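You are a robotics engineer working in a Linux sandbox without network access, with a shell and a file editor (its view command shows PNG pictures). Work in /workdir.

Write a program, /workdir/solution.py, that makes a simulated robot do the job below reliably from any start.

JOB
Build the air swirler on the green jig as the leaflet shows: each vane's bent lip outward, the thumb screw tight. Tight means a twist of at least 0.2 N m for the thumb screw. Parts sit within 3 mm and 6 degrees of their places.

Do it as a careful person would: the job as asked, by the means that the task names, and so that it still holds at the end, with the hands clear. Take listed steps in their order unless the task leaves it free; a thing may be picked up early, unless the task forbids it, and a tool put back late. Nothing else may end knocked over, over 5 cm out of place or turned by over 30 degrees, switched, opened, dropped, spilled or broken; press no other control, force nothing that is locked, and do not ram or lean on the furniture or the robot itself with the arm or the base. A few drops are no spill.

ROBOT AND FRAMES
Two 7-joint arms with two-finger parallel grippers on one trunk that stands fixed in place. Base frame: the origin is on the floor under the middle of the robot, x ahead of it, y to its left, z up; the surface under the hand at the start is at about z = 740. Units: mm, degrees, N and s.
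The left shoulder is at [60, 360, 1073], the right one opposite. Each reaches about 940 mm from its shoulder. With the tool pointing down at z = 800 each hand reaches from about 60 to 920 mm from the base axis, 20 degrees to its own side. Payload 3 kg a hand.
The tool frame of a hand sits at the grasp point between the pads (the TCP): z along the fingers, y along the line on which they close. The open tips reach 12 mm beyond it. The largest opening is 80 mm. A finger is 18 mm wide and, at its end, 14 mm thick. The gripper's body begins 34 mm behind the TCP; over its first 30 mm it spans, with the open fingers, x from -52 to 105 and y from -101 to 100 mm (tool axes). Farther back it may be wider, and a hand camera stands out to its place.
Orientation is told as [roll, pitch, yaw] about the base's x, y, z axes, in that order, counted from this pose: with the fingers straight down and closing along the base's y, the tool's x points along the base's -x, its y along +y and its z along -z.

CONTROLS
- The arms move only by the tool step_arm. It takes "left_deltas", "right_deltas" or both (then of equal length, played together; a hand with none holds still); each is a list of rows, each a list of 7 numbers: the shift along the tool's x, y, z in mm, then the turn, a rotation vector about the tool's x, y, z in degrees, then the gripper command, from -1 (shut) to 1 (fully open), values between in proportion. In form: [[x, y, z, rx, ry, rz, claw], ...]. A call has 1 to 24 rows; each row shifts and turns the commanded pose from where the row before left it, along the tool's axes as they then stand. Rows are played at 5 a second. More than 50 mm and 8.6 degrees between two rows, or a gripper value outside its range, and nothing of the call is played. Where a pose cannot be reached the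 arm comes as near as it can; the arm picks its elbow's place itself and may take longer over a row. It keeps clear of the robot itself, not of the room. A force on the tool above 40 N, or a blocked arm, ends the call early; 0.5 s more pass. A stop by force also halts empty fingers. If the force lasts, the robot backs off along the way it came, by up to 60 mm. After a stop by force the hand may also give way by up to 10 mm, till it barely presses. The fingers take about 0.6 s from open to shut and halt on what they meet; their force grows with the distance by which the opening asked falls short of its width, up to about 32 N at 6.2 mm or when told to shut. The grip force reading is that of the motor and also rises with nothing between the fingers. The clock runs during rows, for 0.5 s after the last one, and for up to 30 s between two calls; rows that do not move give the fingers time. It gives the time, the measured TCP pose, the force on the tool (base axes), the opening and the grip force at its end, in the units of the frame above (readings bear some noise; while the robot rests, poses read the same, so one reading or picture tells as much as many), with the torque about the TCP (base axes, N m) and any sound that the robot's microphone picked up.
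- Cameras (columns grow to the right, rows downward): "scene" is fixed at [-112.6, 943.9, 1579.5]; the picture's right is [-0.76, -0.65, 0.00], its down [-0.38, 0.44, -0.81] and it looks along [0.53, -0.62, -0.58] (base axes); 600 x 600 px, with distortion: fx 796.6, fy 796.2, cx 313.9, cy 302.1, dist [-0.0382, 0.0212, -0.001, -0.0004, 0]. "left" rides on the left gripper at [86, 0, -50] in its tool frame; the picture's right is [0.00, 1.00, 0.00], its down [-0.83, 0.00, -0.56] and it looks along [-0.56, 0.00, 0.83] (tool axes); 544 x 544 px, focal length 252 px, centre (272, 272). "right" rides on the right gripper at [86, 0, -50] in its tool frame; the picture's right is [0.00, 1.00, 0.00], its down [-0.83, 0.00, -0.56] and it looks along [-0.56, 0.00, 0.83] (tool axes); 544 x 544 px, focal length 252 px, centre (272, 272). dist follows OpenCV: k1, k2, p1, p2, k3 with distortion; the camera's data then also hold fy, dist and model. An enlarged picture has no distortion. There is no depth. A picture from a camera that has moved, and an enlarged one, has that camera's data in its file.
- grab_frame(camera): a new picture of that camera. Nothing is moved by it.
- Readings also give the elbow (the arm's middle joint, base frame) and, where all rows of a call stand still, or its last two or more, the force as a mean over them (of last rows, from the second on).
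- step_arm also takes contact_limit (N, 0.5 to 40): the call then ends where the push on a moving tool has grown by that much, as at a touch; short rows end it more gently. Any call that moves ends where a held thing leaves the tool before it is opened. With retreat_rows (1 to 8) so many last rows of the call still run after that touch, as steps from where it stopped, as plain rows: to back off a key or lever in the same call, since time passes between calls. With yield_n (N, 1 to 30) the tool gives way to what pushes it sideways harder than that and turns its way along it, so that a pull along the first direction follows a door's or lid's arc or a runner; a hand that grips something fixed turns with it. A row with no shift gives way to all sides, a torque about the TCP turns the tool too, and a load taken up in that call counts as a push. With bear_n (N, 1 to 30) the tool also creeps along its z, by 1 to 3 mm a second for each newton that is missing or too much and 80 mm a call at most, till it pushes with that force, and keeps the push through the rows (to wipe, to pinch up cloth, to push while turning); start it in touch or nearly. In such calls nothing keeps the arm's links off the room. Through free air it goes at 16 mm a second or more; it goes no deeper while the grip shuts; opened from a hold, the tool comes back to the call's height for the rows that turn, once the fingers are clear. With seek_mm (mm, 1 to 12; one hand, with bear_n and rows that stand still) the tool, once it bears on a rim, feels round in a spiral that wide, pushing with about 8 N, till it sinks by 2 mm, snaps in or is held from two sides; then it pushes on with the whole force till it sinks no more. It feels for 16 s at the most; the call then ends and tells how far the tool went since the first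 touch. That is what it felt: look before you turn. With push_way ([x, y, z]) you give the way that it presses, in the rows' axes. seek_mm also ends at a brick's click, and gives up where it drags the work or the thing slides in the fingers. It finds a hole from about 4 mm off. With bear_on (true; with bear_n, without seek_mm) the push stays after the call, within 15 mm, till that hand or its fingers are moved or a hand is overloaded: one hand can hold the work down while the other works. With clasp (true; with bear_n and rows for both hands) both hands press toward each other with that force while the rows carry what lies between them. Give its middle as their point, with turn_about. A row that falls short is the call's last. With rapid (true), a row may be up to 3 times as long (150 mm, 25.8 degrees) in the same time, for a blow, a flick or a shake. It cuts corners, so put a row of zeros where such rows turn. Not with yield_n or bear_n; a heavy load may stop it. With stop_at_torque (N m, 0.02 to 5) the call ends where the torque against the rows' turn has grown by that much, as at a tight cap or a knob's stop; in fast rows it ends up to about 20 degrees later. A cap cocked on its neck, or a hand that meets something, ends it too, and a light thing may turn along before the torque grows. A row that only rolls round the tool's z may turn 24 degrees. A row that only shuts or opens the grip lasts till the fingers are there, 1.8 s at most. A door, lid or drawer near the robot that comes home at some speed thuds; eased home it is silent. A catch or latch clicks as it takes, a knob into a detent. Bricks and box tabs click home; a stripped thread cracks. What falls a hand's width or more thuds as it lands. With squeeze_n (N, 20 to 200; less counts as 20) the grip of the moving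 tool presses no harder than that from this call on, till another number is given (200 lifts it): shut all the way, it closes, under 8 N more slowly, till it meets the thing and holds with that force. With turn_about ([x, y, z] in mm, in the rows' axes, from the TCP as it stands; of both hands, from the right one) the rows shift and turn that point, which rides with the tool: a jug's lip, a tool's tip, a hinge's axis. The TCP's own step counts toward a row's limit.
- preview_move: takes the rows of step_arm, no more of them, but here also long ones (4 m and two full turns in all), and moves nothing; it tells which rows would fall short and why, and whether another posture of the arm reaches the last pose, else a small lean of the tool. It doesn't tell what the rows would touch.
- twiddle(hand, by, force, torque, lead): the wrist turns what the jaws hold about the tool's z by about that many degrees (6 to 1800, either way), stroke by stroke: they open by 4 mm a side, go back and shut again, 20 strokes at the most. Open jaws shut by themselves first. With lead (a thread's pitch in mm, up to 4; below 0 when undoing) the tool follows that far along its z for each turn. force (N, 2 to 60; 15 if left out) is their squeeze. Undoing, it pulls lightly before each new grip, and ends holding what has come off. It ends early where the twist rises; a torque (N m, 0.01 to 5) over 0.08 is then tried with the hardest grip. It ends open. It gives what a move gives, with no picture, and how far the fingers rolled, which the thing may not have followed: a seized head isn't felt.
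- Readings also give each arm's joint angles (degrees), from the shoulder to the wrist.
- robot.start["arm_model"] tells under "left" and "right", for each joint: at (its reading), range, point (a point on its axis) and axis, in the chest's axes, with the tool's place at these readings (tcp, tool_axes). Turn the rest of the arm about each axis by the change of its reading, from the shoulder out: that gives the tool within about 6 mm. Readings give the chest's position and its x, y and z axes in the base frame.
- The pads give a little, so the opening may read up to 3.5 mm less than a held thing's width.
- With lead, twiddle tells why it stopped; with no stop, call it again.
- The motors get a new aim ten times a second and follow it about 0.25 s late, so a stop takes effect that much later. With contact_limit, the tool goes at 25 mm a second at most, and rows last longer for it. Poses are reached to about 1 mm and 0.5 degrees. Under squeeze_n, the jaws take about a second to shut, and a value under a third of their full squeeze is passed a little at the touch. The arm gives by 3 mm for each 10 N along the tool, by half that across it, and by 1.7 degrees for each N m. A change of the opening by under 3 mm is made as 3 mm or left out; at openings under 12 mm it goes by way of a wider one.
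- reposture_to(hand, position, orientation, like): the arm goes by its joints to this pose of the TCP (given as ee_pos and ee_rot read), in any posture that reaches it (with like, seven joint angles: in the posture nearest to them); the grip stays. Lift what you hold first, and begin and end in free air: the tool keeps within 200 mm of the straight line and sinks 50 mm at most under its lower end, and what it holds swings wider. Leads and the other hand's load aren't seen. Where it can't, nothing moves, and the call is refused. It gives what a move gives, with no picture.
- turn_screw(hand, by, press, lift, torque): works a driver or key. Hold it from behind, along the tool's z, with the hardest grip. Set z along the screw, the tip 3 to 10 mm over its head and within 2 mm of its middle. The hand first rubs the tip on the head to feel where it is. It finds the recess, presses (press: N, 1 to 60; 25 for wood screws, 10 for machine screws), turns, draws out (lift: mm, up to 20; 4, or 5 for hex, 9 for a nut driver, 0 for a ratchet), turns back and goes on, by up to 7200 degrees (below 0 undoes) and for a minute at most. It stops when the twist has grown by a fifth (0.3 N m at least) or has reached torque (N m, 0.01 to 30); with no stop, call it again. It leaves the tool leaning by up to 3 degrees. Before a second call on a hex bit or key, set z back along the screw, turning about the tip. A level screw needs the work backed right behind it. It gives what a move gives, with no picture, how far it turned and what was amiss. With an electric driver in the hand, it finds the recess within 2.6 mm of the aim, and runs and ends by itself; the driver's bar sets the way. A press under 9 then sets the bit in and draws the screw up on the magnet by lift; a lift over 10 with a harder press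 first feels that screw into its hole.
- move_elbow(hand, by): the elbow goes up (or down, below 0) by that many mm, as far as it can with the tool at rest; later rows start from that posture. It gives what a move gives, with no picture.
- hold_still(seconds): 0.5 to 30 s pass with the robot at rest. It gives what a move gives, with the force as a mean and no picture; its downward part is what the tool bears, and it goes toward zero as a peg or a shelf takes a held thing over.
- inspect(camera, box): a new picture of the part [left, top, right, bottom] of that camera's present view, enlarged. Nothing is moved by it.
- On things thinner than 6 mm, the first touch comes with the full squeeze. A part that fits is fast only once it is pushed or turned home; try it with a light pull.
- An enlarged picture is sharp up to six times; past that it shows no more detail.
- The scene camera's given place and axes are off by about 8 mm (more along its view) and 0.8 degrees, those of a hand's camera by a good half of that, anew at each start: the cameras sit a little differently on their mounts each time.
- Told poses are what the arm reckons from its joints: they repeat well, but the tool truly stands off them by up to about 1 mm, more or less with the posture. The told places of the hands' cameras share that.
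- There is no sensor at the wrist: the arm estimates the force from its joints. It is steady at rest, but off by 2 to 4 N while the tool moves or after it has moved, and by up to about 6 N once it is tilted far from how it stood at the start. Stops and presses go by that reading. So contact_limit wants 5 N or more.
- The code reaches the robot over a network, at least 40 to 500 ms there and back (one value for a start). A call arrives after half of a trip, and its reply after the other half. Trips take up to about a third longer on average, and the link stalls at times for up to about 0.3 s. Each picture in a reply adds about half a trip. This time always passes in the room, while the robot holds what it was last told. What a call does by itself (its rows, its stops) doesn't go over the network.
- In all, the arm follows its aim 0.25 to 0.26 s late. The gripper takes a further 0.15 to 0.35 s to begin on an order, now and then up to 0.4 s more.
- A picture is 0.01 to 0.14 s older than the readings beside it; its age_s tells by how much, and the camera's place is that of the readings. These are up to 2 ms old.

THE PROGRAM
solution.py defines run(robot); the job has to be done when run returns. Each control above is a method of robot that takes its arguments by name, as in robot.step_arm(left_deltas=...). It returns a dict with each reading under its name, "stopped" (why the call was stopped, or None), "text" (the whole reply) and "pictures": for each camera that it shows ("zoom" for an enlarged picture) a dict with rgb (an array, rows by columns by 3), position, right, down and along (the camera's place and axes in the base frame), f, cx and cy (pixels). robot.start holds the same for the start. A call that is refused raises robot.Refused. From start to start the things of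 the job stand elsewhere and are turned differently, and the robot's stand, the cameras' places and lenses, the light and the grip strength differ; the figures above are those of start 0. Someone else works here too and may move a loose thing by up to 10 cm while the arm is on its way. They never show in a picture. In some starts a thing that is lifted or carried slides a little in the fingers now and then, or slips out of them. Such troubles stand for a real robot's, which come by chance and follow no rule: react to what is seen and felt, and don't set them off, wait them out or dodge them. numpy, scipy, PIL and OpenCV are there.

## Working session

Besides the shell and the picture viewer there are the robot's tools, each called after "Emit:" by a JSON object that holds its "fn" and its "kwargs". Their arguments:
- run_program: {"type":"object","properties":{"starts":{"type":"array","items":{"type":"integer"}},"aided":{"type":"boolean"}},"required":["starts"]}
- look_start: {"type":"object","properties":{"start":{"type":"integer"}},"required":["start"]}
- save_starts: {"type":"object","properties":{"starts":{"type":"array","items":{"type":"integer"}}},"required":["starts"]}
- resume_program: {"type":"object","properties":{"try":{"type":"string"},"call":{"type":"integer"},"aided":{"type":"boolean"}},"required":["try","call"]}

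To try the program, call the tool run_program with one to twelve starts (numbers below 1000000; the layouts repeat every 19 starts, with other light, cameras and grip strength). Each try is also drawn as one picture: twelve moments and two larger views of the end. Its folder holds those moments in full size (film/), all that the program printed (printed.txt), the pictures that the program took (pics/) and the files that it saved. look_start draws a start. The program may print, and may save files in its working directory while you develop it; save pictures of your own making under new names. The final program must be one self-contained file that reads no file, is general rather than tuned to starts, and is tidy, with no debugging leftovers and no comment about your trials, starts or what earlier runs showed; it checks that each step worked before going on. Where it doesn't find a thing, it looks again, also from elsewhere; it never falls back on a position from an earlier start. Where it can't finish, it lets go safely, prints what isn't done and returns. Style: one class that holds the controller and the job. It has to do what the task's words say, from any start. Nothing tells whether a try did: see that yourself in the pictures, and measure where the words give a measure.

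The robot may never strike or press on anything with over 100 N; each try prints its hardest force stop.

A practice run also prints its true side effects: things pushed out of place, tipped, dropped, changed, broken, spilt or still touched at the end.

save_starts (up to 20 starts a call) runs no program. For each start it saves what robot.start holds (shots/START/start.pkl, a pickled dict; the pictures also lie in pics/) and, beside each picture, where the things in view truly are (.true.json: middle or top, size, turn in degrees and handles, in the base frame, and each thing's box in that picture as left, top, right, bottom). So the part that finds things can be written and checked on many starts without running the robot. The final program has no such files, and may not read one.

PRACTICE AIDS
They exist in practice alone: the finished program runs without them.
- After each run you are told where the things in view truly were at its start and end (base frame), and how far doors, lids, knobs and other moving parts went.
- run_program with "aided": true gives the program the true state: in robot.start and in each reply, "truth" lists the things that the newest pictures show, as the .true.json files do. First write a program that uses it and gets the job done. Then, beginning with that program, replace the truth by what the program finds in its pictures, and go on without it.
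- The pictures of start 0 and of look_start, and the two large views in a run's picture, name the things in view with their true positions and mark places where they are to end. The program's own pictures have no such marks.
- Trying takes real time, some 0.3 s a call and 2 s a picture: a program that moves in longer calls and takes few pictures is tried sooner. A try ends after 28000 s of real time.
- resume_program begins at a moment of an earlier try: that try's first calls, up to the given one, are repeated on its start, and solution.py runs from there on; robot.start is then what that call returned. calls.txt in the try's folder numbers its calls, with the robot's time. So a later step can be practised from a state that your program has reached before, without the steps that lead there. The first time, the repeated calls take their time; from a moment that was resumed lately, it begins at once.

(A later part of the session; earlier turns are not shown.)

```bash
cd /workdir; cat src/20_motion.py; cat dev/util.py
```

```text
class SwirlerJob:
    """The controller of both arms and the job that they do."""

    def __init__(self, robot):
        self.robot = robot
        self.reading = dict(robot.start)
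        self.claw = {hand: 1.0 for hand in HANDS}
        self.aim = {hand: self.tool(hand) for hand in HANDS}
        self.arm = {hand: self.read_arm_model(hand) for hand in HANDS}
        self.mount = {hand: MOUNT for hand in HANDS}

    # ---------------------------------------------------------------- kinematics

    def read_arm_model(self, hand):
        model = self.robot.start["arm_model"][hand]
        chest = frame(*self.robot.start["chest axes"], self.robot.start["chest position"])
        return SimpleNamespace(
            at=np.array(model["at"]), limits=np.array(model["range"]), points=placed(chest, model["point"]),
            axes=unit(np.array(model["axis"]) @ chest[:3, :3].T),
            tool=chest @ frame(*unit(model["tool_axes"]), model["tcp"]),
            side=1.0 if hand == "left" else -1.0)

    def forward(self, hand, joints):
        """The tool's pose at these joint angles, and its Jacobian per degree."""
        arm = self.arm[hand]
        rot, offset = np.eye(3), np.zeros(3)
        axes, points = np.empty((7, 3)), np.empty((7, 3))
        for i, angle in enumerate(np.radians(joints - arm.at)):
            axes[i], points[i] = rot @ arm.axes[i], rot @ arm.points[i] + offset
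            rot = rot @ cv2.Rodrigues(arm.axes[i] * angle)[0]
            offset = points[i] - rot @ arm.points[i]
        pose = frame(*rot.T, offset) @ arm.tool
        return pose, np.vstack([np.radians(np.cross(axes, pose[:3, 3] - points).T), axes.T])

    def posture(self, hand, pose):
        """The elbow-up joint angles for a pose and the mm of reach left over; no angles if it is out of reach."""
        arm = self.arm[hand]
        wrist = placed(pose, [0, 0, -207]) - arm.points[0]
        spare = 719 - math.hypot(norm(wrist[:2]) - 88, wrist[2])
        if spare < -25:
            return None, spare
        azimuth = math.degrees(math.atan2(wrist[1], wrist[0]))
        joints = np.array([-arm.side * azimuth, 35, 0, 90, 0, 55, arm.side * (heading(pose @ DOWN) - azimuth)])
        free = [0, 1, 3, 4, 5, 6]
        for _ in range(25):
            now, jacobian = self.forward(hand, joints)
            error = np.r_[pose[:3, 3] - now[:3, 3], np.degrees(cv2.Rodrigues(pose[:3, :3] @ now[:3, :3].T)[0][:, 0])]
            if norm(error) < 0.3:
                break
            step = np.linalg.lstsq(jacobian[:, free], error, rcond=1e-4)[0]
            joints[free] += step * min(1.0, 25 / np.abs(step).max())
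            joints[3] = max(joints[3], 28.0)
        else:
            return None, min(spare, -1.0)
        middle = arm.limits[6].mean()
        joints[6] = middle + wrapped(joints[6] - middle)
        spare = 719.3 - math.sqrt(326.6 ** 2 + 392.8 ** 2 + 2 * 326.6 * 392.8 * math.cos(math.radians(joints[3] - 26.8)))
        inside = (joints > arm.limits[:, 0] + 6) & (joints < arm.limits[:, 1] - 6)
        return (joints if inside.all() else None), spare

    def reaches(self, hand, pose, spare=3.0):
        joints, left_over = self.posture(hand, pose)
        return joints is not None and left_over >= spare

    # ---------------------------------------------------------------- controls

    def call(self, control, **arguments):
        reply = getattr(self.robot, control)(**arguments)
        if "time_s" in reply:
            self.reading = reply
        return reply

    def tool(self, hand):
        pose = shift(*self.reading[hand + "_ee_pos"])
        pose[:3, :3] = Rotation.from_euler("xyz", self.reading[hand + "_ee_rot"], degrees=True).as_matrix()
        return pose @ DOWN

    def opening(self, hand):
        return self.reading[hand + "_opening"]

    def force(self, hand):
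        return np.array(self.reading.get(hand + "_mean force", self.reading[hand + "_ft_force"]))

    def path(self, hand, start, goal, stride, swing):
        """Poses along the straight line, with the wrist rolling the way that its joint range allows."""
        axis = np.cross(start[:3, 2], goal[:3, 2])
        tilt = unit(axis) * math.degrees(math.atan2(norm(axis), start[:3, 2] @ goal[:3, 2]))
        roll = heading(inv(turn(*tilt) @ start) @ goal)
        if abs(roll) > 15:
            first, last = self.posture(hand, start)[0], self.posture(hand, goal)[0]
            if last is not None:
                side, wrist = self.arm[hand].side, self.reading[hand + "_joint angles"][6]
                if first is not None and abs(wrapped(first[6] - wrist)) > 60:
                    wrist = first[6]
                roll += 360 * round((side * (wrist - last[6]) - roll) / 360)
        way = goal[:3, 3] - start[:3, 3]
        count = max(1, math.ceil(max(norm(way) / stride, math.hypot(norm(tilt), roll) * 1.05 / swing)))
        poses = []
        for share in np.arange(1, count + 1) / count:
            pose = turn(*(tilt * share)) @ start @ turn(z=roll * share)
            pose[:3, 3] = start[:3, 3] + way * share
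            poses.append(pose)
        return poses

    def play(self, hand, poses, **options):
        """Plays the poses as rows; False if the call was stopped or fell short."""
        rows, last = [], self.aim[hand]
        for pose in poses:
            step = inv(last) @ pose
            rows.append([*map(float, step[:3, 3]), *map(float, rotation_vector(step)), self.claw[hand]])
            last = pose
        for i in range(0, len(rows), 24):
            reply = self.call("step_arm", **{hand + "_deltas": rows[i:i + 24]}, **options)
            if reply["stopped"] or "out of reach" in reply["text"]:
                self.aim[hand] = self.tool(hand)
                return False
        self.aim[hand] = last
        return True

    def move(self, hand, *goals, stride=45.0, swing=8.0, rest=2, **options):
        poses, start = [], self.aim[hand]
        for goal in goals:
            poses += self.path(hand, start, goal, stride, swing)
            start = goal
        return self.play(hand, poses + [start] * rest, **options)

    def set_opening(self, hand, opening, rest=1, **options):
        self.claw[hand] = float(np.clip(opening / 40 - 1, -1, 1))
        return self.play(hand, [self.aim[hand]] * (1 + rest), **options)

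    # ---------------------------------------------------------------- pictures

    def as_view(self, picture, hand):
        told = frame(picture["right"], picture["down"], picture["along"], picture["position"])
        told[:3, :3] = Rotation.from_matrix(told[:3, :3]).as_matrix()
        tool = told @ inv(MOUNT)
        return SimpleNamespace(
            rgb=np.asarray(picture["rgb"]), f=picture["f"], centre=np.array([picture["cx"], picture["cy"]]) - 0.5,
            hand=hand, tool=tool, camera=tool @ self.mount[hand], opening=self.opening(hand), cache={})

    def snap(self, hand):
        return self.as_view(self.call("grab_frame", camera=hand)["pictures"][hand], hand)

    def zoom(self, hand, points):
        """An enlarged picture that just holds these points."""
        lens = self.robot.start["pictures"][hand]
        local = placed(inv(self.tool(hand) @ self.mount[hand]), points)
        pixels = local[:, :2] / np.maximum(local[:, 2:], 10) * lens["f"] + [lens["cx"], lens["cy"]]
        size = lens["rgb"].shape[0]
        low, high = np.clip(pixels.min(0), 0, size), np.clip(pixels.max(0), 0, size)
        side = int(np.clip((high - low).max() + 8, size / 6, size - 2))
        corner = np.clip(np.round((low + high - side) / 2), 0, size - side).astype(int).tolist()
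        reply = self.call("inspect", camera=hand, box=[*corner, corner[0] + side, corner[1] + side])
        return self.as_view(reply["pictures"]["zoom"], hand)
import pickle, sys, json, glob, re
sys.path.insert(0,'/workdir')
exec(open('/workdir/src/00_head.py').read())
def load(path):
    d,r=pickle.load(open(path if path.endswith('.pkl') else path+'.pkl','rb')); v=SimpleNamespace(**d); v.read=r; v.name=path; v.cache={}; return v
def proj(v,X):
    l=placed(inv(v.camera),X); return l[...,:2]/l[...,2:]*v.f+v.centre
def ortho(v,c,z,half,res):
    g=np.arange(-half,half,res)+res/2
    X=np.stack(np.broadcast_arrays(c[0]+g[None,:],c[1]-g[:,None],float(z)),-1)
    p=proj(v,X).astype('f4'); return cv2.remap(v.rgb,p[...,0],p[...,1],cv2.INTER_LINEAR),X
def truth(s):
    th={}
    for f in glob.glob(f'/workdir/shots/{s%19}/pics/*.true.json'):
        for t in json.load(open(f))['things']: th[t['name']]=t
    return th
def tile(ims,cols,out,size=None):
    if size: ims=[cv2.resize(i,(size,int(size*i.shape[0]/i.shape[1])),interpolation=cv2.INTER_AREA if size<i.shape[1] else cv2.INTER_CUBIC) for i in ims]
    h=max(i.shape[0] for i in ims); w=max(i.shape[1] for i in ims)
    o=np.zeros((h*((len(ims)+cols-1)//cols),w*cols,3),'u1')
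    for k,i in enumerate(ims): o[h*(k//cols):h*(k//cols)+i.shape[0],w*(k%cols):w*(k%cols)+i.shape[1]]=i
    cv2.imwrite(out,o[...,::-1])
```

```bash
cd /workdir; cat dev/ba.py; cat dev/collect.py
```

```text
from util import *
from scipy.optimize import least_squares
from scipy.sparse import lil_matrix
def circ(c,r,n,bright):  # bright: +1 inside bright, -1 outside bright
    a=(np.arange(n)+.5)*2*np.pi/n; o=np.c_[np.cos(a),np.sin(a),0*a]
    return np.c_[np.array(c)+r*o,-o[:,1],o[:,0],0*a,-bright*o]
def seg(p,q,n,toward=(0,0,0),m=0.12):
    t=np.linspace(m,1-m,n)[:,None]; p=np.array(p,float);q=np.array(q,float)
    return np.c_[p+(q-p)*t,np.tile(unit(q-p),(n,1)),np.tile(toward,(n,1))]
def rect(l,w,z,nl,nw,bright):
    b=bright
    return np.r_[seg([-l/2,-w/2,z],[l/2,-w/2,z],nl,[0,b,0]),seg([-l/2,w/2,z],[l/2,w/2,z],nl,[0,-b,0]),seg([-l/2,-w/2,z],[-l/2,w/2,z],nw,[b,0,0],.35 if nw<3 else .12),seg([l/2,-w/2,z],[l/2,w/2,z],nw,[-b,0,0],.35 if nw<3 else .12)]
def moved(P,e): return np.c_[placed(P,e[:,:3]),e[:,3:6]@P[:3,:3].T,e[:,6:9]@P[:3,:3].T]
def sil(eye,r,z0,z1,n,c=(0,0),bright=0):
    d=eye[:2]-c; a=np.arctan2(d[1],d[0]); b=np.arccos(min(1,r/norm(d))); out=[]
    for s in (-1,1):
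        o=np.array([np.cos(a+s*b),np.sin(a+s*b),0]); p=np.array([*c,0])+r*o
        out.append(seg(p+[0,0,z0],p+[0,0,z1],n,-bright*o))
    return np.vstack(out)
def hid_cyl(eye,P,r,z0,z1,c=(0,0)):
    d=eye-P; p=P[:,:2]-c; a=(d[:,:2]**2).sum(1)+1e-9; b=(p*d[:,:2]).sum(1); cc=(p*p).sum(1)-r*r; D=b*b-a*cc
    s=np.sqrt(np.maximum(D,0)); t0=(-b-s)/a; t1=(-b+s)/a
    u0=(z0-P[:,2])/d[:,2]; u1=(z1-P[:,2])/d[:,2]
    return (D>0)&(np.maximum(np.maximum(t0,np.minimum(u0,u1)),1e-3)<np.minimum(np.minimum(t1,np.maximum(u0,u1)),1))
def find(v,E,reach,sig=1.0):
    """E in world; returns ok, pixel, normal, mm per px"""
    p=proj(v,E[:,:3]); t=unit(proj(v,E[:,:3]+.2*E[:,3:6])-p); n=np.c_[-t[:,1],t[:,0]]
    pol=np.sign(((proj(v,E[:,:3]+.2*E[:,6:9])-p)*n).sum(1))*(np.abs(E[:,6:9]).sum(1)>0)
    k=placed(inv(v.camera),E[:,:3])[:,2]/v.f
    L=max(reach/np.median(k),2.5); st=max(0.5,L/24); s=np.arange(-int(L/st)-6,int(L/st)+7)*st
    img=v.rgb.astype('f4'); prof=0
    if st>0.75: img=cv2.GaussianBlur(img,(0,0),st*.6)
    for a in (-2,-1,0,1,2):
        q=(p[:,None]+a*t[:,None]*max(1,st)+s[None,:,None]*n[:,None]).astype('f4'); prof=prof+np.stack([ndimage.map_coordinates(img[...,c],[q[...,1],q[...,0]],order=1,mode='nearest') for c in range(3)],-1)/5
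    g=ndimage.gaussian_filter1d(prof,max(1.2,sig/st),axis=1,order=1)
    sc=np.where(pol[:,None]!=0,pol[:,None]*g.mean(2),norm(g,axis=2)/1.73)
    w=sc*np.exp(-.5*(s/L)**2); pk=(sc>=np.roll(sc,1,1))&(sc>=np.roll(sc,-1,1))&(np.abs(s)<=L); w=np.where(pk,w,-1e9)
    i=w.argmax(1); r=np.arange(len(E)); i=np.clip(i,1,len(s)-2); a,b,c=sc[r,i-1],sc[r,i],sc[r,i+1]
    off=s[i]+st*np.clip(.5*(a-c)/np.minimum(a-2*b+c,-1e-6),-1,1)
    H=v.rgb.shape[0]; ok=(w.max(1)>0.8)&(p>4).all(1)&(p<H-5).all(1)
    return ok,p+off[:,None]*n,n,k
def P6(x): return shift(*x[:3])@turn(*x[3:6])
class BA:
    def __init__(s): s.x=[];s.prior=[];s.sig=[];s.idx={};s.obs=[]
    def add(s,name,val,sig):
        if name not in s.idx:
            val=np.atleast_1d(val).astype(float); s.idx[name]=np.arange(len(s.x),len(s.x)+len(val)); s.x+=list(val); s.prior+=list(val); s.sig+=list(np.broadcast_to(sig,val.shape))
        return name
    def get(s,n): return np.array(s.x)[s.idx[n]]
    def edges(s,o,x):
        v=o['v']; g={k:x[s.idx[o['shape']+'.'+k]][0] for k in o['keys']}
        tool=v.tool@P6(x[s.idx[o['kin']]]); v.camera=tool@MOUNT@P6(x[s.idx[o['mount']]])
        if o['pose'] is None: P=tool
        else:
            q=x[s.idx[o['pose']]]; P=shift(*q[:3])@turn(z=q[5])@turn(q[3],q[4])
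            if o.get('held'): P=tool@P
        E,vis=o['fn'](SimpleNamespace(**g),placed(inv(P),v.camera[:3,3]),v)
        return moved(P,E),vis
    def deps(s,o): return np.concatenate([s.idx[o['shape']+'.'+k] for k in o['keys']]+[s.idx[o[k]] for k in ('kin','mount','pose') if o[k]])
    def res(s,o,x):
        E,_=s.edges(o,x); ok,p,n,k=o['m']
        return (((proj(o['v'],E[:,:3])-p)*n).sum(1)*k)[ok]
    def solve(s,reaches,sig=0.15):
        for reach in reaches:
            x=np.array(s.x); H=np.diag(1/np.array(s.sig)**2); b=-(x-s.prior)/np.array(s.sig)**2; allr=[]
            for o in s.obs:
                E,vis=s.edges(o,x); ok,p,n,k=find(o['v'],E,reach); o['m']=(ok&vis,p,n,k)
                r=s.res(o,x); d=s.deps(o); J=np.zeros((len(r),len(d)))
                for a,i in enumerate(d):
                    y=x.copy(); y[i]+=1e-3; J[:,a]=(s.res(o,y)-r)/1e-3
                c=max(reach/3,0.1); w=1/(1+(r/c)**2)**2/max(sig,reach/4)**2
                H[np.ix_(d,d)]+=J.T@(J*w[:,None]); b[d]-=J.T@(w*r); allr.append(r); o['r']=r
            s.x=list(x+np.linalg.solve(H,b))
        s.sd=np.sqrt(np.diag(inv(H))); print('med res',np.median(np.abs(np.concatenate(allr))).round(3))
    def draw(s,o,scale=1):
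        E,vis=s.edges(o,np.array(s.x)); im=cv2.resize(o['v'].rgb,None,fx=scale,fy=scale,interpolation=cv2.INTER_CUBIC)
        for p,ok in zip(proj(o['v'],E[:,:3]),vis):
            if ok: cv2.circle(im,tuple(np.round(((p+.5)*scale-.5)*16).astype(int).tolist()),16,(0,255,0),-1,cv2.LINE_AA,4)
        return im
    def show(s,pat):
        print('; '.join(f"{k} {' '.join('%.2f'%a for a in s.get(k))} ±{s.sd[i].max():.2f}" for k,i in s.idx.items() if re.match(pat,k)))
G={}
G['back']=dict(R=70,t=8,rh=61,hr=4.3,rs=45,a=18.5,d=52,l=22.5,w=3.8,top=66,tr=7.3,ti=4.3,r2=9.3,r1=13)
def back(g,eye,v):
    one=np.r_[circ([g.rh,0,g.t],g.hr,14,-1),moved(turn(z=g.a)@shift(g.rs)@turn(z=g.d),rect(g.l,g.w,g.t,6,1,-1))]
    E=np.vstack([circ([0,0,g.t],g.R,90,1)]+[moved(turn(z=60*k),one) for k in range(6)])
    vis=~(hid_cyl(eye,E[:,:3],15,9,47)|hid_cyl(eye,E[:,:3],11,9,67))
    F=np.r_[circ([0,0,g.top],g.tr,20,0),sil(eye,g.r2,50,62,5),sil(eye,g.r1,22,44,6)]
    return np.r_[E,F],np.r_[vis,np.ones(len(F),bool)]
G['shroud']=dict(R=70,t=3,rh=26,ha=2.6,hr=5.8,rs=44.5,a=18.7,d=52,l=14,w=5.5,top=14,tr=15,ti=10)
def shroud(g,eye,v):
    one=np.r_[moved(turn(z=g.ha),circ([g.rh,0,g.t],g.hr,14,-1)),moved(turn(z=g.a)@shift(g.rs)@turn(z=g.d),rect(g.l,g.w,g.t,5,2,-1))]
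    E=np.vstack([circ([0,0,g.t],g.R,90,1)]+[moved(turn(z=60*k),one) for k in range(6)])
    vis=~hid_cyl(eye,E[:,:3],17,4,15)
    F=np.r_[circ([0,0,g.top],g.ti,20,-1),circ([0,0,g.top],g.tr,24,0)]
    return np.r_[E,F],np.r_[vis,np.ones(len(F),bool)]
G['jig']=dict(sx=66.5,sy=72,sr=5,sz=11,py=61,pz=21,pr=2.3,hx=74,hy=79.5,hz=9)
def jig(g,eye,v):
    E=np.vstack([circ([a*g.sx,b*g.sy,g.sz],g.sr,16,1) for a in(-1,1) for b in (-1,1)]+[circ([0,b*g.py,g.pz],g.pr,12,1) for b in (-1,1)])
    F=rect(2*g.hx,2*g.hy,g.hz,12,12,0); nrm=np.repeat([[0,-1,0],[0,1,0],[-1,0,0],[1,0,0]],12,0)
    return np.r_[E,F],np.r_[np.ones(len(E),bool),((eye-F[:,:3])*nrm).sum(1)<0]
def finger_mask(v,X):
    t=placed(inv(v.tool),X)-[86,0,-50]; ang=np.degrees(np.arctan2(t[:,2],-t[:,0])); y=np.abs(t[:,1]/np.hypot(t[:,0],t[:,2]))*95
    return ~((ang<43)&(y>v.opening/2-10))
def observe(B,name,shape,fn,pose,masked=True):
    v=load(name); run=name.split('/')[-2]
    for k,val in G[shape].items(): B.add(shape+'.'+k,val,3)
    o=dict(v=v,shape=shape,keys=list(G[shape]),fn=fn,pose=pose,mount=B.add(f'mount.{run}.{v.hand}',np.zeros(6),[3,3,3,.4,.4,.4]),kin=B.add('kin.'+name,np.zeros(6),[.4,.4,.4,.05,.05,.05]))
    B.obs.append(o); return o
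G['fin']=dict(d1=9.6,d1b=9.6,x1=9,zt=12,xt=9,d3=14,d3b=14,x3=9,d4=8.6,d4b=8.6,z4=-9,z5=-9,x5=10.5,z7=-9,x7=-9,d6=16,d6b=28,x6=10.5)
def fin(g,eye,v):
    h=v.opening/2; out=[]
    for s in (-1,1):
        y=lambda d:s*(h+d)
        out+=[seg([g.x1,y(g.d1),-7],[g.x1,y(g.d1b),9],12,[0,s,0],0),
              seg([g.xt,y(1.5),g.zt],[g.xt,y(8),g.zt],6,[0,0,1],0),
              seg([g.x3,y(g.d3),-6],[g.x3,y(g.d3b),9],10,[0,-s,0],0),
              seg([-7,y(g.d4),g.z4],[7,y(g.d4b),g.z4],10,[0,s,0],0),
              seg([g.x7,y(1.5),g.z7],[g.x7,y(7),g.z7],6,[-1,0,0],0),
              seg([g.x6,y(g.d6),-11],[g.x6,y(g.d6b),-24],10,[0,-s,0],0)]
    E=np.vstack(out); return E,np.ones(len(E),bool)
G['fin']=dict(d1=9.7,d1b=9.7,x1=9,zt=10.8,xt=7.5,d3=14.3,d3b=14.3,x3=9,d4=8.3,d4b=8.3,z4=-5.5,z7=-5.3,x7=-9,d6=19,d6b=27,x6=10.5,d8=10.5,d8b=17,x8=-10.5)
def fin(g,eye,v):
    h=v.opening/2; out=[]
    for s in (-1,1):
        y=lambda d:s*(h+d)
        out+=[seg([g.x1,y(g.d1),-4],[g.x1,y(g.d1b),7.5],12,[0,s,0],0),
              seg([g.xt,y(2),g.zt],[g.xt,y(8),g.zt],5,[0,0,1],0),
              seg([g.xt,y(10.6),g.zt],[g.xt,y(13.2),g.zt],3,[0,0,-1],0),
              seg([g.x3,y(g.d3),-4],[g.x3,y(g.d3b),7.5],10,[0,-s,0],0),
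              seg([-7,y(g.d4),g.z4],[7,y(g.d4b),g.z4],10,[0,s,0],0),
              seg([g.x7,y(1.5),g.z7],[g.x7,y(7),g.z7],6,[-1,0,0],0),
              seg([g.x6,y(g.d6),-9],[g.x6,y(g.d6b),-18],8,[0,-s,0],0),
              seg([g.x8,y(g.d8),-8],[g.x8,y(g.d8b),-16],8,[0,s,0],0)]
    E=np.vstack(out); return E,np.ones(len(E),bool)
def restore(path):
    X=pickle.load(open(path,'rb'))
    for k in G:
        for n in G[k]:
            if k+'.'+n in X: G[k][n]=float(X[k+'.'+n][0])
    return X
def warm(B,X):
    for k,i in B.idx.items():
        if k in X and k.split('.')[0] in ('mount','kin','pose'):
            for a,b in zip(i,X[k]): B.x[a]=b
def coarse_mount(views):
    g=SimpleNamespace(**G['fin']); best=0
    D=np.array(list(itertools.product(np.arange(-9,9.1,.75),np.arange(-9,9.1,.75),np.arange(-24,24.1,1.5)))); S=0
    for v in views:
        E,_=fin(g,None,v); E=moved(inv(MOUNT),E); gr=cv2.GaussianBlur(v.rgb.astype('f4').mean(2),(0,0),5); gx=cv2.Sobel(gr,-1,1,0);gy=cv2.Sobel(gr,-1,0,1)
        n=unit((E[:,:2]+.2*E[:,6:8])/(E[:,2:3]+.2*E[:,8:9])-E[:,:2]/E[:,2:3]); t=unit((E[:,:2]+.2*E[:,3:5])/(E[:,2:3]+.2*E[:,5:6])-E[:,:2]/E[:,2:3]); n=unit(n-t*(n*t).sum(1)[:,None])
        L=E[None,:,:3]-D[:,None]; p=np.round(L[...,:2]/L[...,2:]*v.f+v.centre).astype(int); ok=((p>=0)&(p<544)).all(2); p=np.clip(p,0,543)
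        S=S+(np.clip(gx[p[...,1],p[...,0]]*n[:,0]+gy[p[...,1],p[...,0]]*n[:,1],-40,40)*ok).sum(1)
    return np.r_[D[S.argmax()],0,0,0]
exec(open('/workdir/src/05_shapes.py').read())
def load_old(path,hand,opening):
    d=pickle.load(open(path,'rb')); p=d['pic']
    told=frame(p['right'],p['down'],p['along'],p['position']); told[:3,:3]=Rotation.from_matrix(told[:3,:3]).as_matrix()
    return SimpleNamespace(rgb=p['rgb'],f=p['f'],centre=np.array([p['cx'],p['cy']])-.5,hand=hand,tool=told@inv(MOUNT),camera=told,opening=opening,name=path,read=d['read'],cache={})
def overlay(v,E,scale=1,col=(0,255,0),im=None):
    if im is None: im=cv2.resize(v.rgb,None,fx=scale,fy=scale,interpolation=cv2.INTER_CUBIC)
    for p in proj(v,E[:,:3]): cv2.circle(im,tuple(np.round(((p+.5)*scale-.5)*16).astype(int).tolist()),16,col,-1,cv2.LINE_AA,4)
    return im
import pickle
def run(robot):
    j = SwirlerJob(robot)
    log=open('log.txt','w')
    T={t['name']:t for t in robot.start['truth']}
    J={502:(636,23),594:(821,105),815:(748,45),687:(658,119),651:(598,12),625:(656,73),531:(642,1)}[int(T['back plate']['centre'][0])]
    J=[*J,750]
    def save(v,name):
        v.cache={}; pickle.dump((vars(v),{k:x for k,x in j.reading.items() if k!='pictures'}),open(name+'.pkl','wb')); cv2.imwrite(name+'.png',v.rgb[...,::-1])
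    def ball(X,r): return np.array(X)+r*np.array([[np.cos(a),np.sin(a),z] for a in np.arange(0,6.28,0.4) for z in (0,)])
    def go(h,P):
        q,sp=j.posture(h,P)
        if q is None: print('skip',file=log); return False
        ok=j.move(h,P)
        print(h,ok,np.round(q),j.reading[h+'_joint angles'],round(sp),np.round((j.tool(h)-P)[:3,3],1),np.round((j.forward(h,np.array(j.reading[h+'_joint angles']))[0]-j.tool(h))[:3,3],1),file=log)
        return ok
    def look(h,X,dist,yaw,r,name,pitch=0,top=0):
        P=turn(z=yaw)@turn(y=pitch)@DOWN
        P[:3,3]=np.array(X)-P[:3,:3]@(np.array([86,0,-50])+dist*np.array([-0.5,0,0.866]))
        if go(h,P): save(j.zoom(h,np.r_[ball(X,r),[np.array(X)+[0,0,top]]]),name)
    def fingers(h):
        for o in (80,3):
            j.set_opening(h,o)
            for s in ((-1,1) if o>10 else (0,)):
                pts=[[x,y,z] for x in (-9,9) for y in ((s*38,s*62) if s else (-20,20)) for z in (-14,14)]
                save(j.zoom(h,placed(j.tool(h),pts)),f'fin_{h}_{s}')
        j.set_opening(h,80)
    go('right',shift(420,-480,1000)@DOWN)
    h='left'
    for i,y in enumerate((60,-30,-120,-210)): look(h,J,240,y,102,f'jig_l{i}')
    look(h,J,240,-30,102,f'jig_l4',pitch=20)
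    fingers(h)
    X=[*T['back plate']['centre'][:2],748]
    for i,y in enumerate((-190,-100,-10,70)): look(h,X,230,y,70,f'back{i}',top=62)
    look(h,X,230,0,70,'back4',pitch=-25,top=62)
    X=[*T['shroud plate']['centre'][:2],744]
    for i,y in enumerate((60,-30,-120)): look(h,X,190,y,70,f'shroud{i}')
    go('left',shift(420,480,1000)@DOWN)
    h='right'
    for i,y in enumerate((-30,60,150,220)): look(h,J,240,y,102,f'jig_r{i}')
    fingers(h)
    c=T['vane comb']; X=np.array([*c['centre'][:2],765]); a=c['yaw']+90
    e=np.array([np.cos(np.radians(c['yaw'])),np.sin(np.radians(c['yaw'])),0])
    look(h,X,240,a+180,120,f'comb0')
    look(h,X+90*e,190,a+140,38,f'comb1',top=32)
    look(h,X+90*e,200,a+90,38,f'comb2',pitch=-20,top=32)
    look(h,X+90*e,190,a+30,38,f'comb3',top=32)
    look(h,X,240,a,120,f'comb4')
    look(h,X-90*e,190,a-40,38,f'comb5',top=32)
    for n,k in (('flame cone','cone'),('thumb screw','screw'),('screw block','block')):
        if n in T:
            for i,y in enumerate((-30,70)): look(h,T[n]['centre'],190,y,36,f'{k}{i}',pitch=-25*(1-i))
```

```bash
cd /workdir; cat dev/tile.py dev/base.py; R=runs/007_start0; python3 dev/tile.py pics/a.png 3 544 $R/cone0.png $R/cone1.png $R/screw0.png $R/screw1.png $R/block0.png $R/comb0.png; python3 dev/tile.py pics/b.png 3 544 $R/comb1.png $R/comb2.png $R/comb3.png $R/comb4.png $R/comb5.png $R/back4.png
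```

```text
import sys
from PIL import Image, ImageDraw
out=sys.argv[1]; cols=int(sys.argv[2]); size=int(sys.argv[3]); fs=sys.argv[4:]
im=Image.new('RGB',(cols*size,size*((len(fs)+cols-1)//cols)))
for i,f in enumerate(fs):
    r=f.endswith(':r'); f=f[:-2] if r else f
    p=Image.open(f).convert('RGB')
    if r: p=p.rotate(180)
    k=size/max(p.size); p=p.resize((int(p.size[0]*k),int(p.size[1]*k)),Image.LANCZOS)
    ImageDraw.Draw(p).text((3,3),f.split('/')[-1],fill='yellow')
    im.paste(p,(size*(i%cols),size*(i//cols)))
im.save(out)
import numpy as np, cv2, pickle, math
from scipy.spatial.transform import Rotation as Rot
R0 = np.diag([-1.0, 1.0, -1.0])
def rot(roll=0, pitch=0, yaw=0):
    return Rot.from_euler('xyz', [roll, pitch, yaw], degrees=True).as_matrix() @ R0
class B:
    def __init__(s, robot):
        s.r = robot; s.last = robot.start; s.grip = {'left': 1.0, 'right': 1.0}; s.n = 0
        s.cmd = {h: s.pose(h) for h in ('left', 'right')}
    def pose(s, h):
        return np.array(s.last[h + '_ee_pos'], float), rot(*s.last[h + '_ee_rot'])
    def rows(s, h, p, R, step=45, turn=8, grip=None, frm=None):
        p0, Ra = frm or s.pose(h)
        rv = Rot.from_matrix(Ra.T @ R).as_rotvec(degrees=True)
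        n = max(1, int(math.ceil(max(np.linalg.norm(p - p0) / step, np.linalg.norm(rv) / turn))))
        out = []; Rc = Ra
        for i in range(n):
            out.append([*map(float, Rc.T @ ((p - p0) / n)), *map(float, rv / n), s.grip[h] if grip is None else grip])
            Rc = Rc @ Rot.from_rotvec(rv / n, degrees=True).as_matrix()
        return out
    def go(s, h, p, R=None, step=45, turn=8, **kw):
        p = np.array(p, float)
        if R is None: R = s.pose(h)[1]
        rows = s.rows(h, p, R, step, turn, frm=s.cmd[h]) + [[0,0,0,0,0,0,s.grip[h]]]*2
        s.cmd[h] = (p, R)
        for i in range(0, len(rows), 24):
            s.last = s.r.step_arm(**{h + '_deltas': rows[i:i + 24]}, **kw)
            if s.last['stopped']:
                print('stopped', s.last['stopped']); s.cmd[h]=s.pose(h); break
        q, Q = s.pose(h)
        print(h, 'go', np.round(p, 1), 'err', np.round(q - p, 2), np.round(Rot.from_matrix(Q @ R.T).as_rotvec(degrees=True), 2), 'F', s.last[h + '_ft_force'], 't', s.last['time_s'])
        return s.last
    def claw(s, h, g, n=1, **kw):
        s.grip[h] = g
        s.last = s.r.step_arm(**{h + '_deltas': [[0, 0, 0, 0, 0, 0, g]] * n}, **kw)
        print(h, 'claw', g, s.last[h + '_opening'], s.last[h + '_gripper_force'], 'F', s.last[h + '_ft_force'], 't', s.last['time_s'])
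    def save(s, name, pic, rep=None):
        rep = rep or s.last
        pickle.dump({'pic': pic, 'read': {k: v for k, v in s.last.items() if k not in ('pictures',)}}, open(name + '.pkl', 'wb'))
        cv2.imwrite(name + '.png', pic['rgb'][..., ::-1])
    def frame(s, cam, name=None):
        rep = s.r.grab_frame(camera=cam); pic = rep['pictures'][cam]
        if name: s.save(name, pic)
        return pic
    def zoom(s, cam, box, name=None):
        rep = s.r.inspect(camera=cam, box=[int(b) for b in box]); pic = rep['pictures']['zoom']
        if name: s.save(name, pic)
        return pic
    def campx(s, h, X):
        p, R = s.pose(h)
        x = R.T @ (np.array(X, float) - p) - [86, 0, -50]
        d = x @ [-0.5646, 0, 0.8254]
        return np.array([272 + 252.4 * x[1] / d, 272 + 252.4 * (x @ [-0.8254, 0, -0.5646]) / d]), d
    def zoom_at(s, h, X, half, name=None):
        c, d = s.campx(h, X); w = min(270, max(45, half * 252 / d))
        c = np.clip(c, w, 544 - w)
        return s.zoom(h, [c[0] - w, c[1] - w, c[0] + w, c[1] + w], name)
    def look(s, h, X, dist, yaw, half, name, pitch=0):
        R = Rot.from_euler('z', yaw, degrees=True).as_matrix() @ rot(0, pitch, 0)
        p = np.array(X, float) - R @ (np.array([86, 0, -50]) + dist * np.array([-0.5, 0, 0.866]))
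        s.go(h, p, R)
        return s.zoom_at(h, X, half, name)Traceback (most recent call last):
  File "/workdir/dev/tile.py", line 7, in <module>
    p=Image.open(f).convert('RGB')
      ~~~~~~~~~~^^^
    fp = builtins.open(filename, "rb")
FileNotFoundError: [Errno 2] No such file or directory: 'runs/007_start0/screw0.png'
```

View /workdir/pics/a.png

```text
The path /workdir/pics/a.png does not exist. Please provide a valid path.
```

View /workdir/pics/b.png

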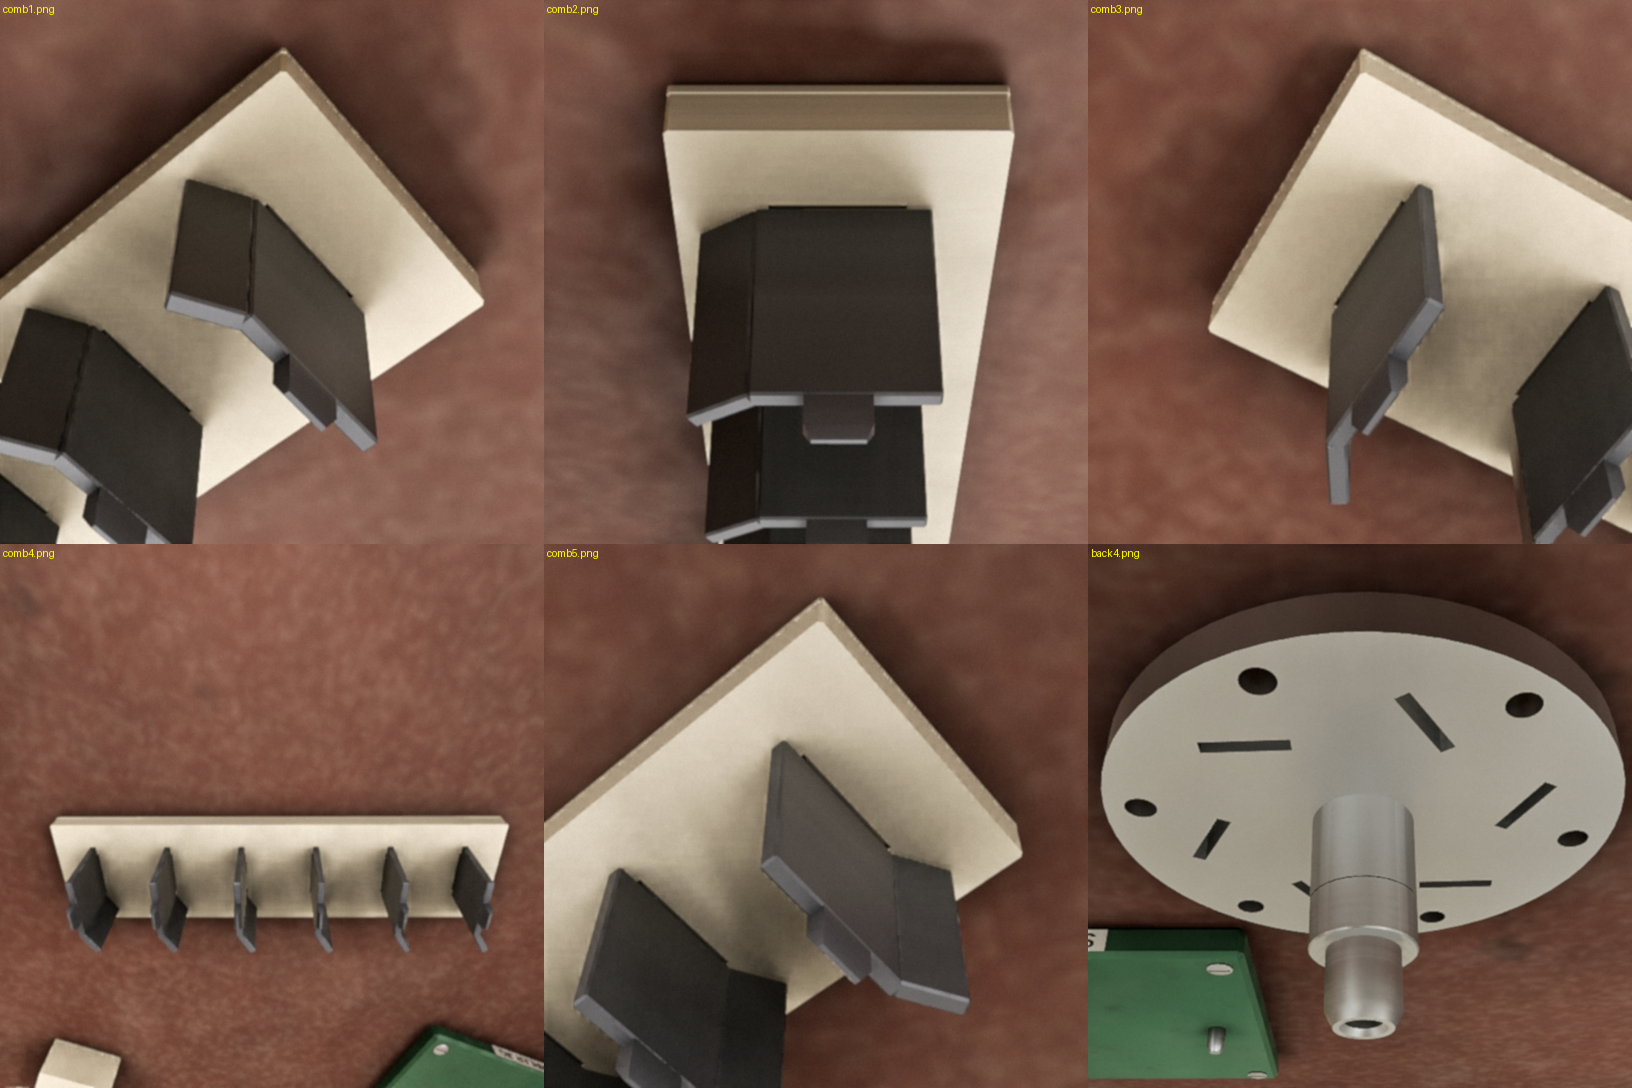

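```bash
cd /workdir; ls runs/007_start*/{cone,screw}*.png | tr '\n' ' '; python3 dev/tile.py pics/a.png 4 400 $(ls runs/007_start*/{cone,screw}*.png | head -16)
```

```text
runs/007_start0/cone0.png runs/007_start0/cone1.png runs/007_start1/cone0.png runs/007_start1/cone1.png runs/007_start1/screw0.png runs/007_start1/screw1.png runs/007_start11/cone0.png runs/007_start11/screw0.png runs/007_start11/screw1.png runs/007_start5/cone1.png runs/007_start5/screw0.png runs/007_start5/screw1.png runs/007_start8/cone0.png runs/007_start8/cone1.png runs/007_start8/screw0.png runs/007_start8/screw1.png 
```

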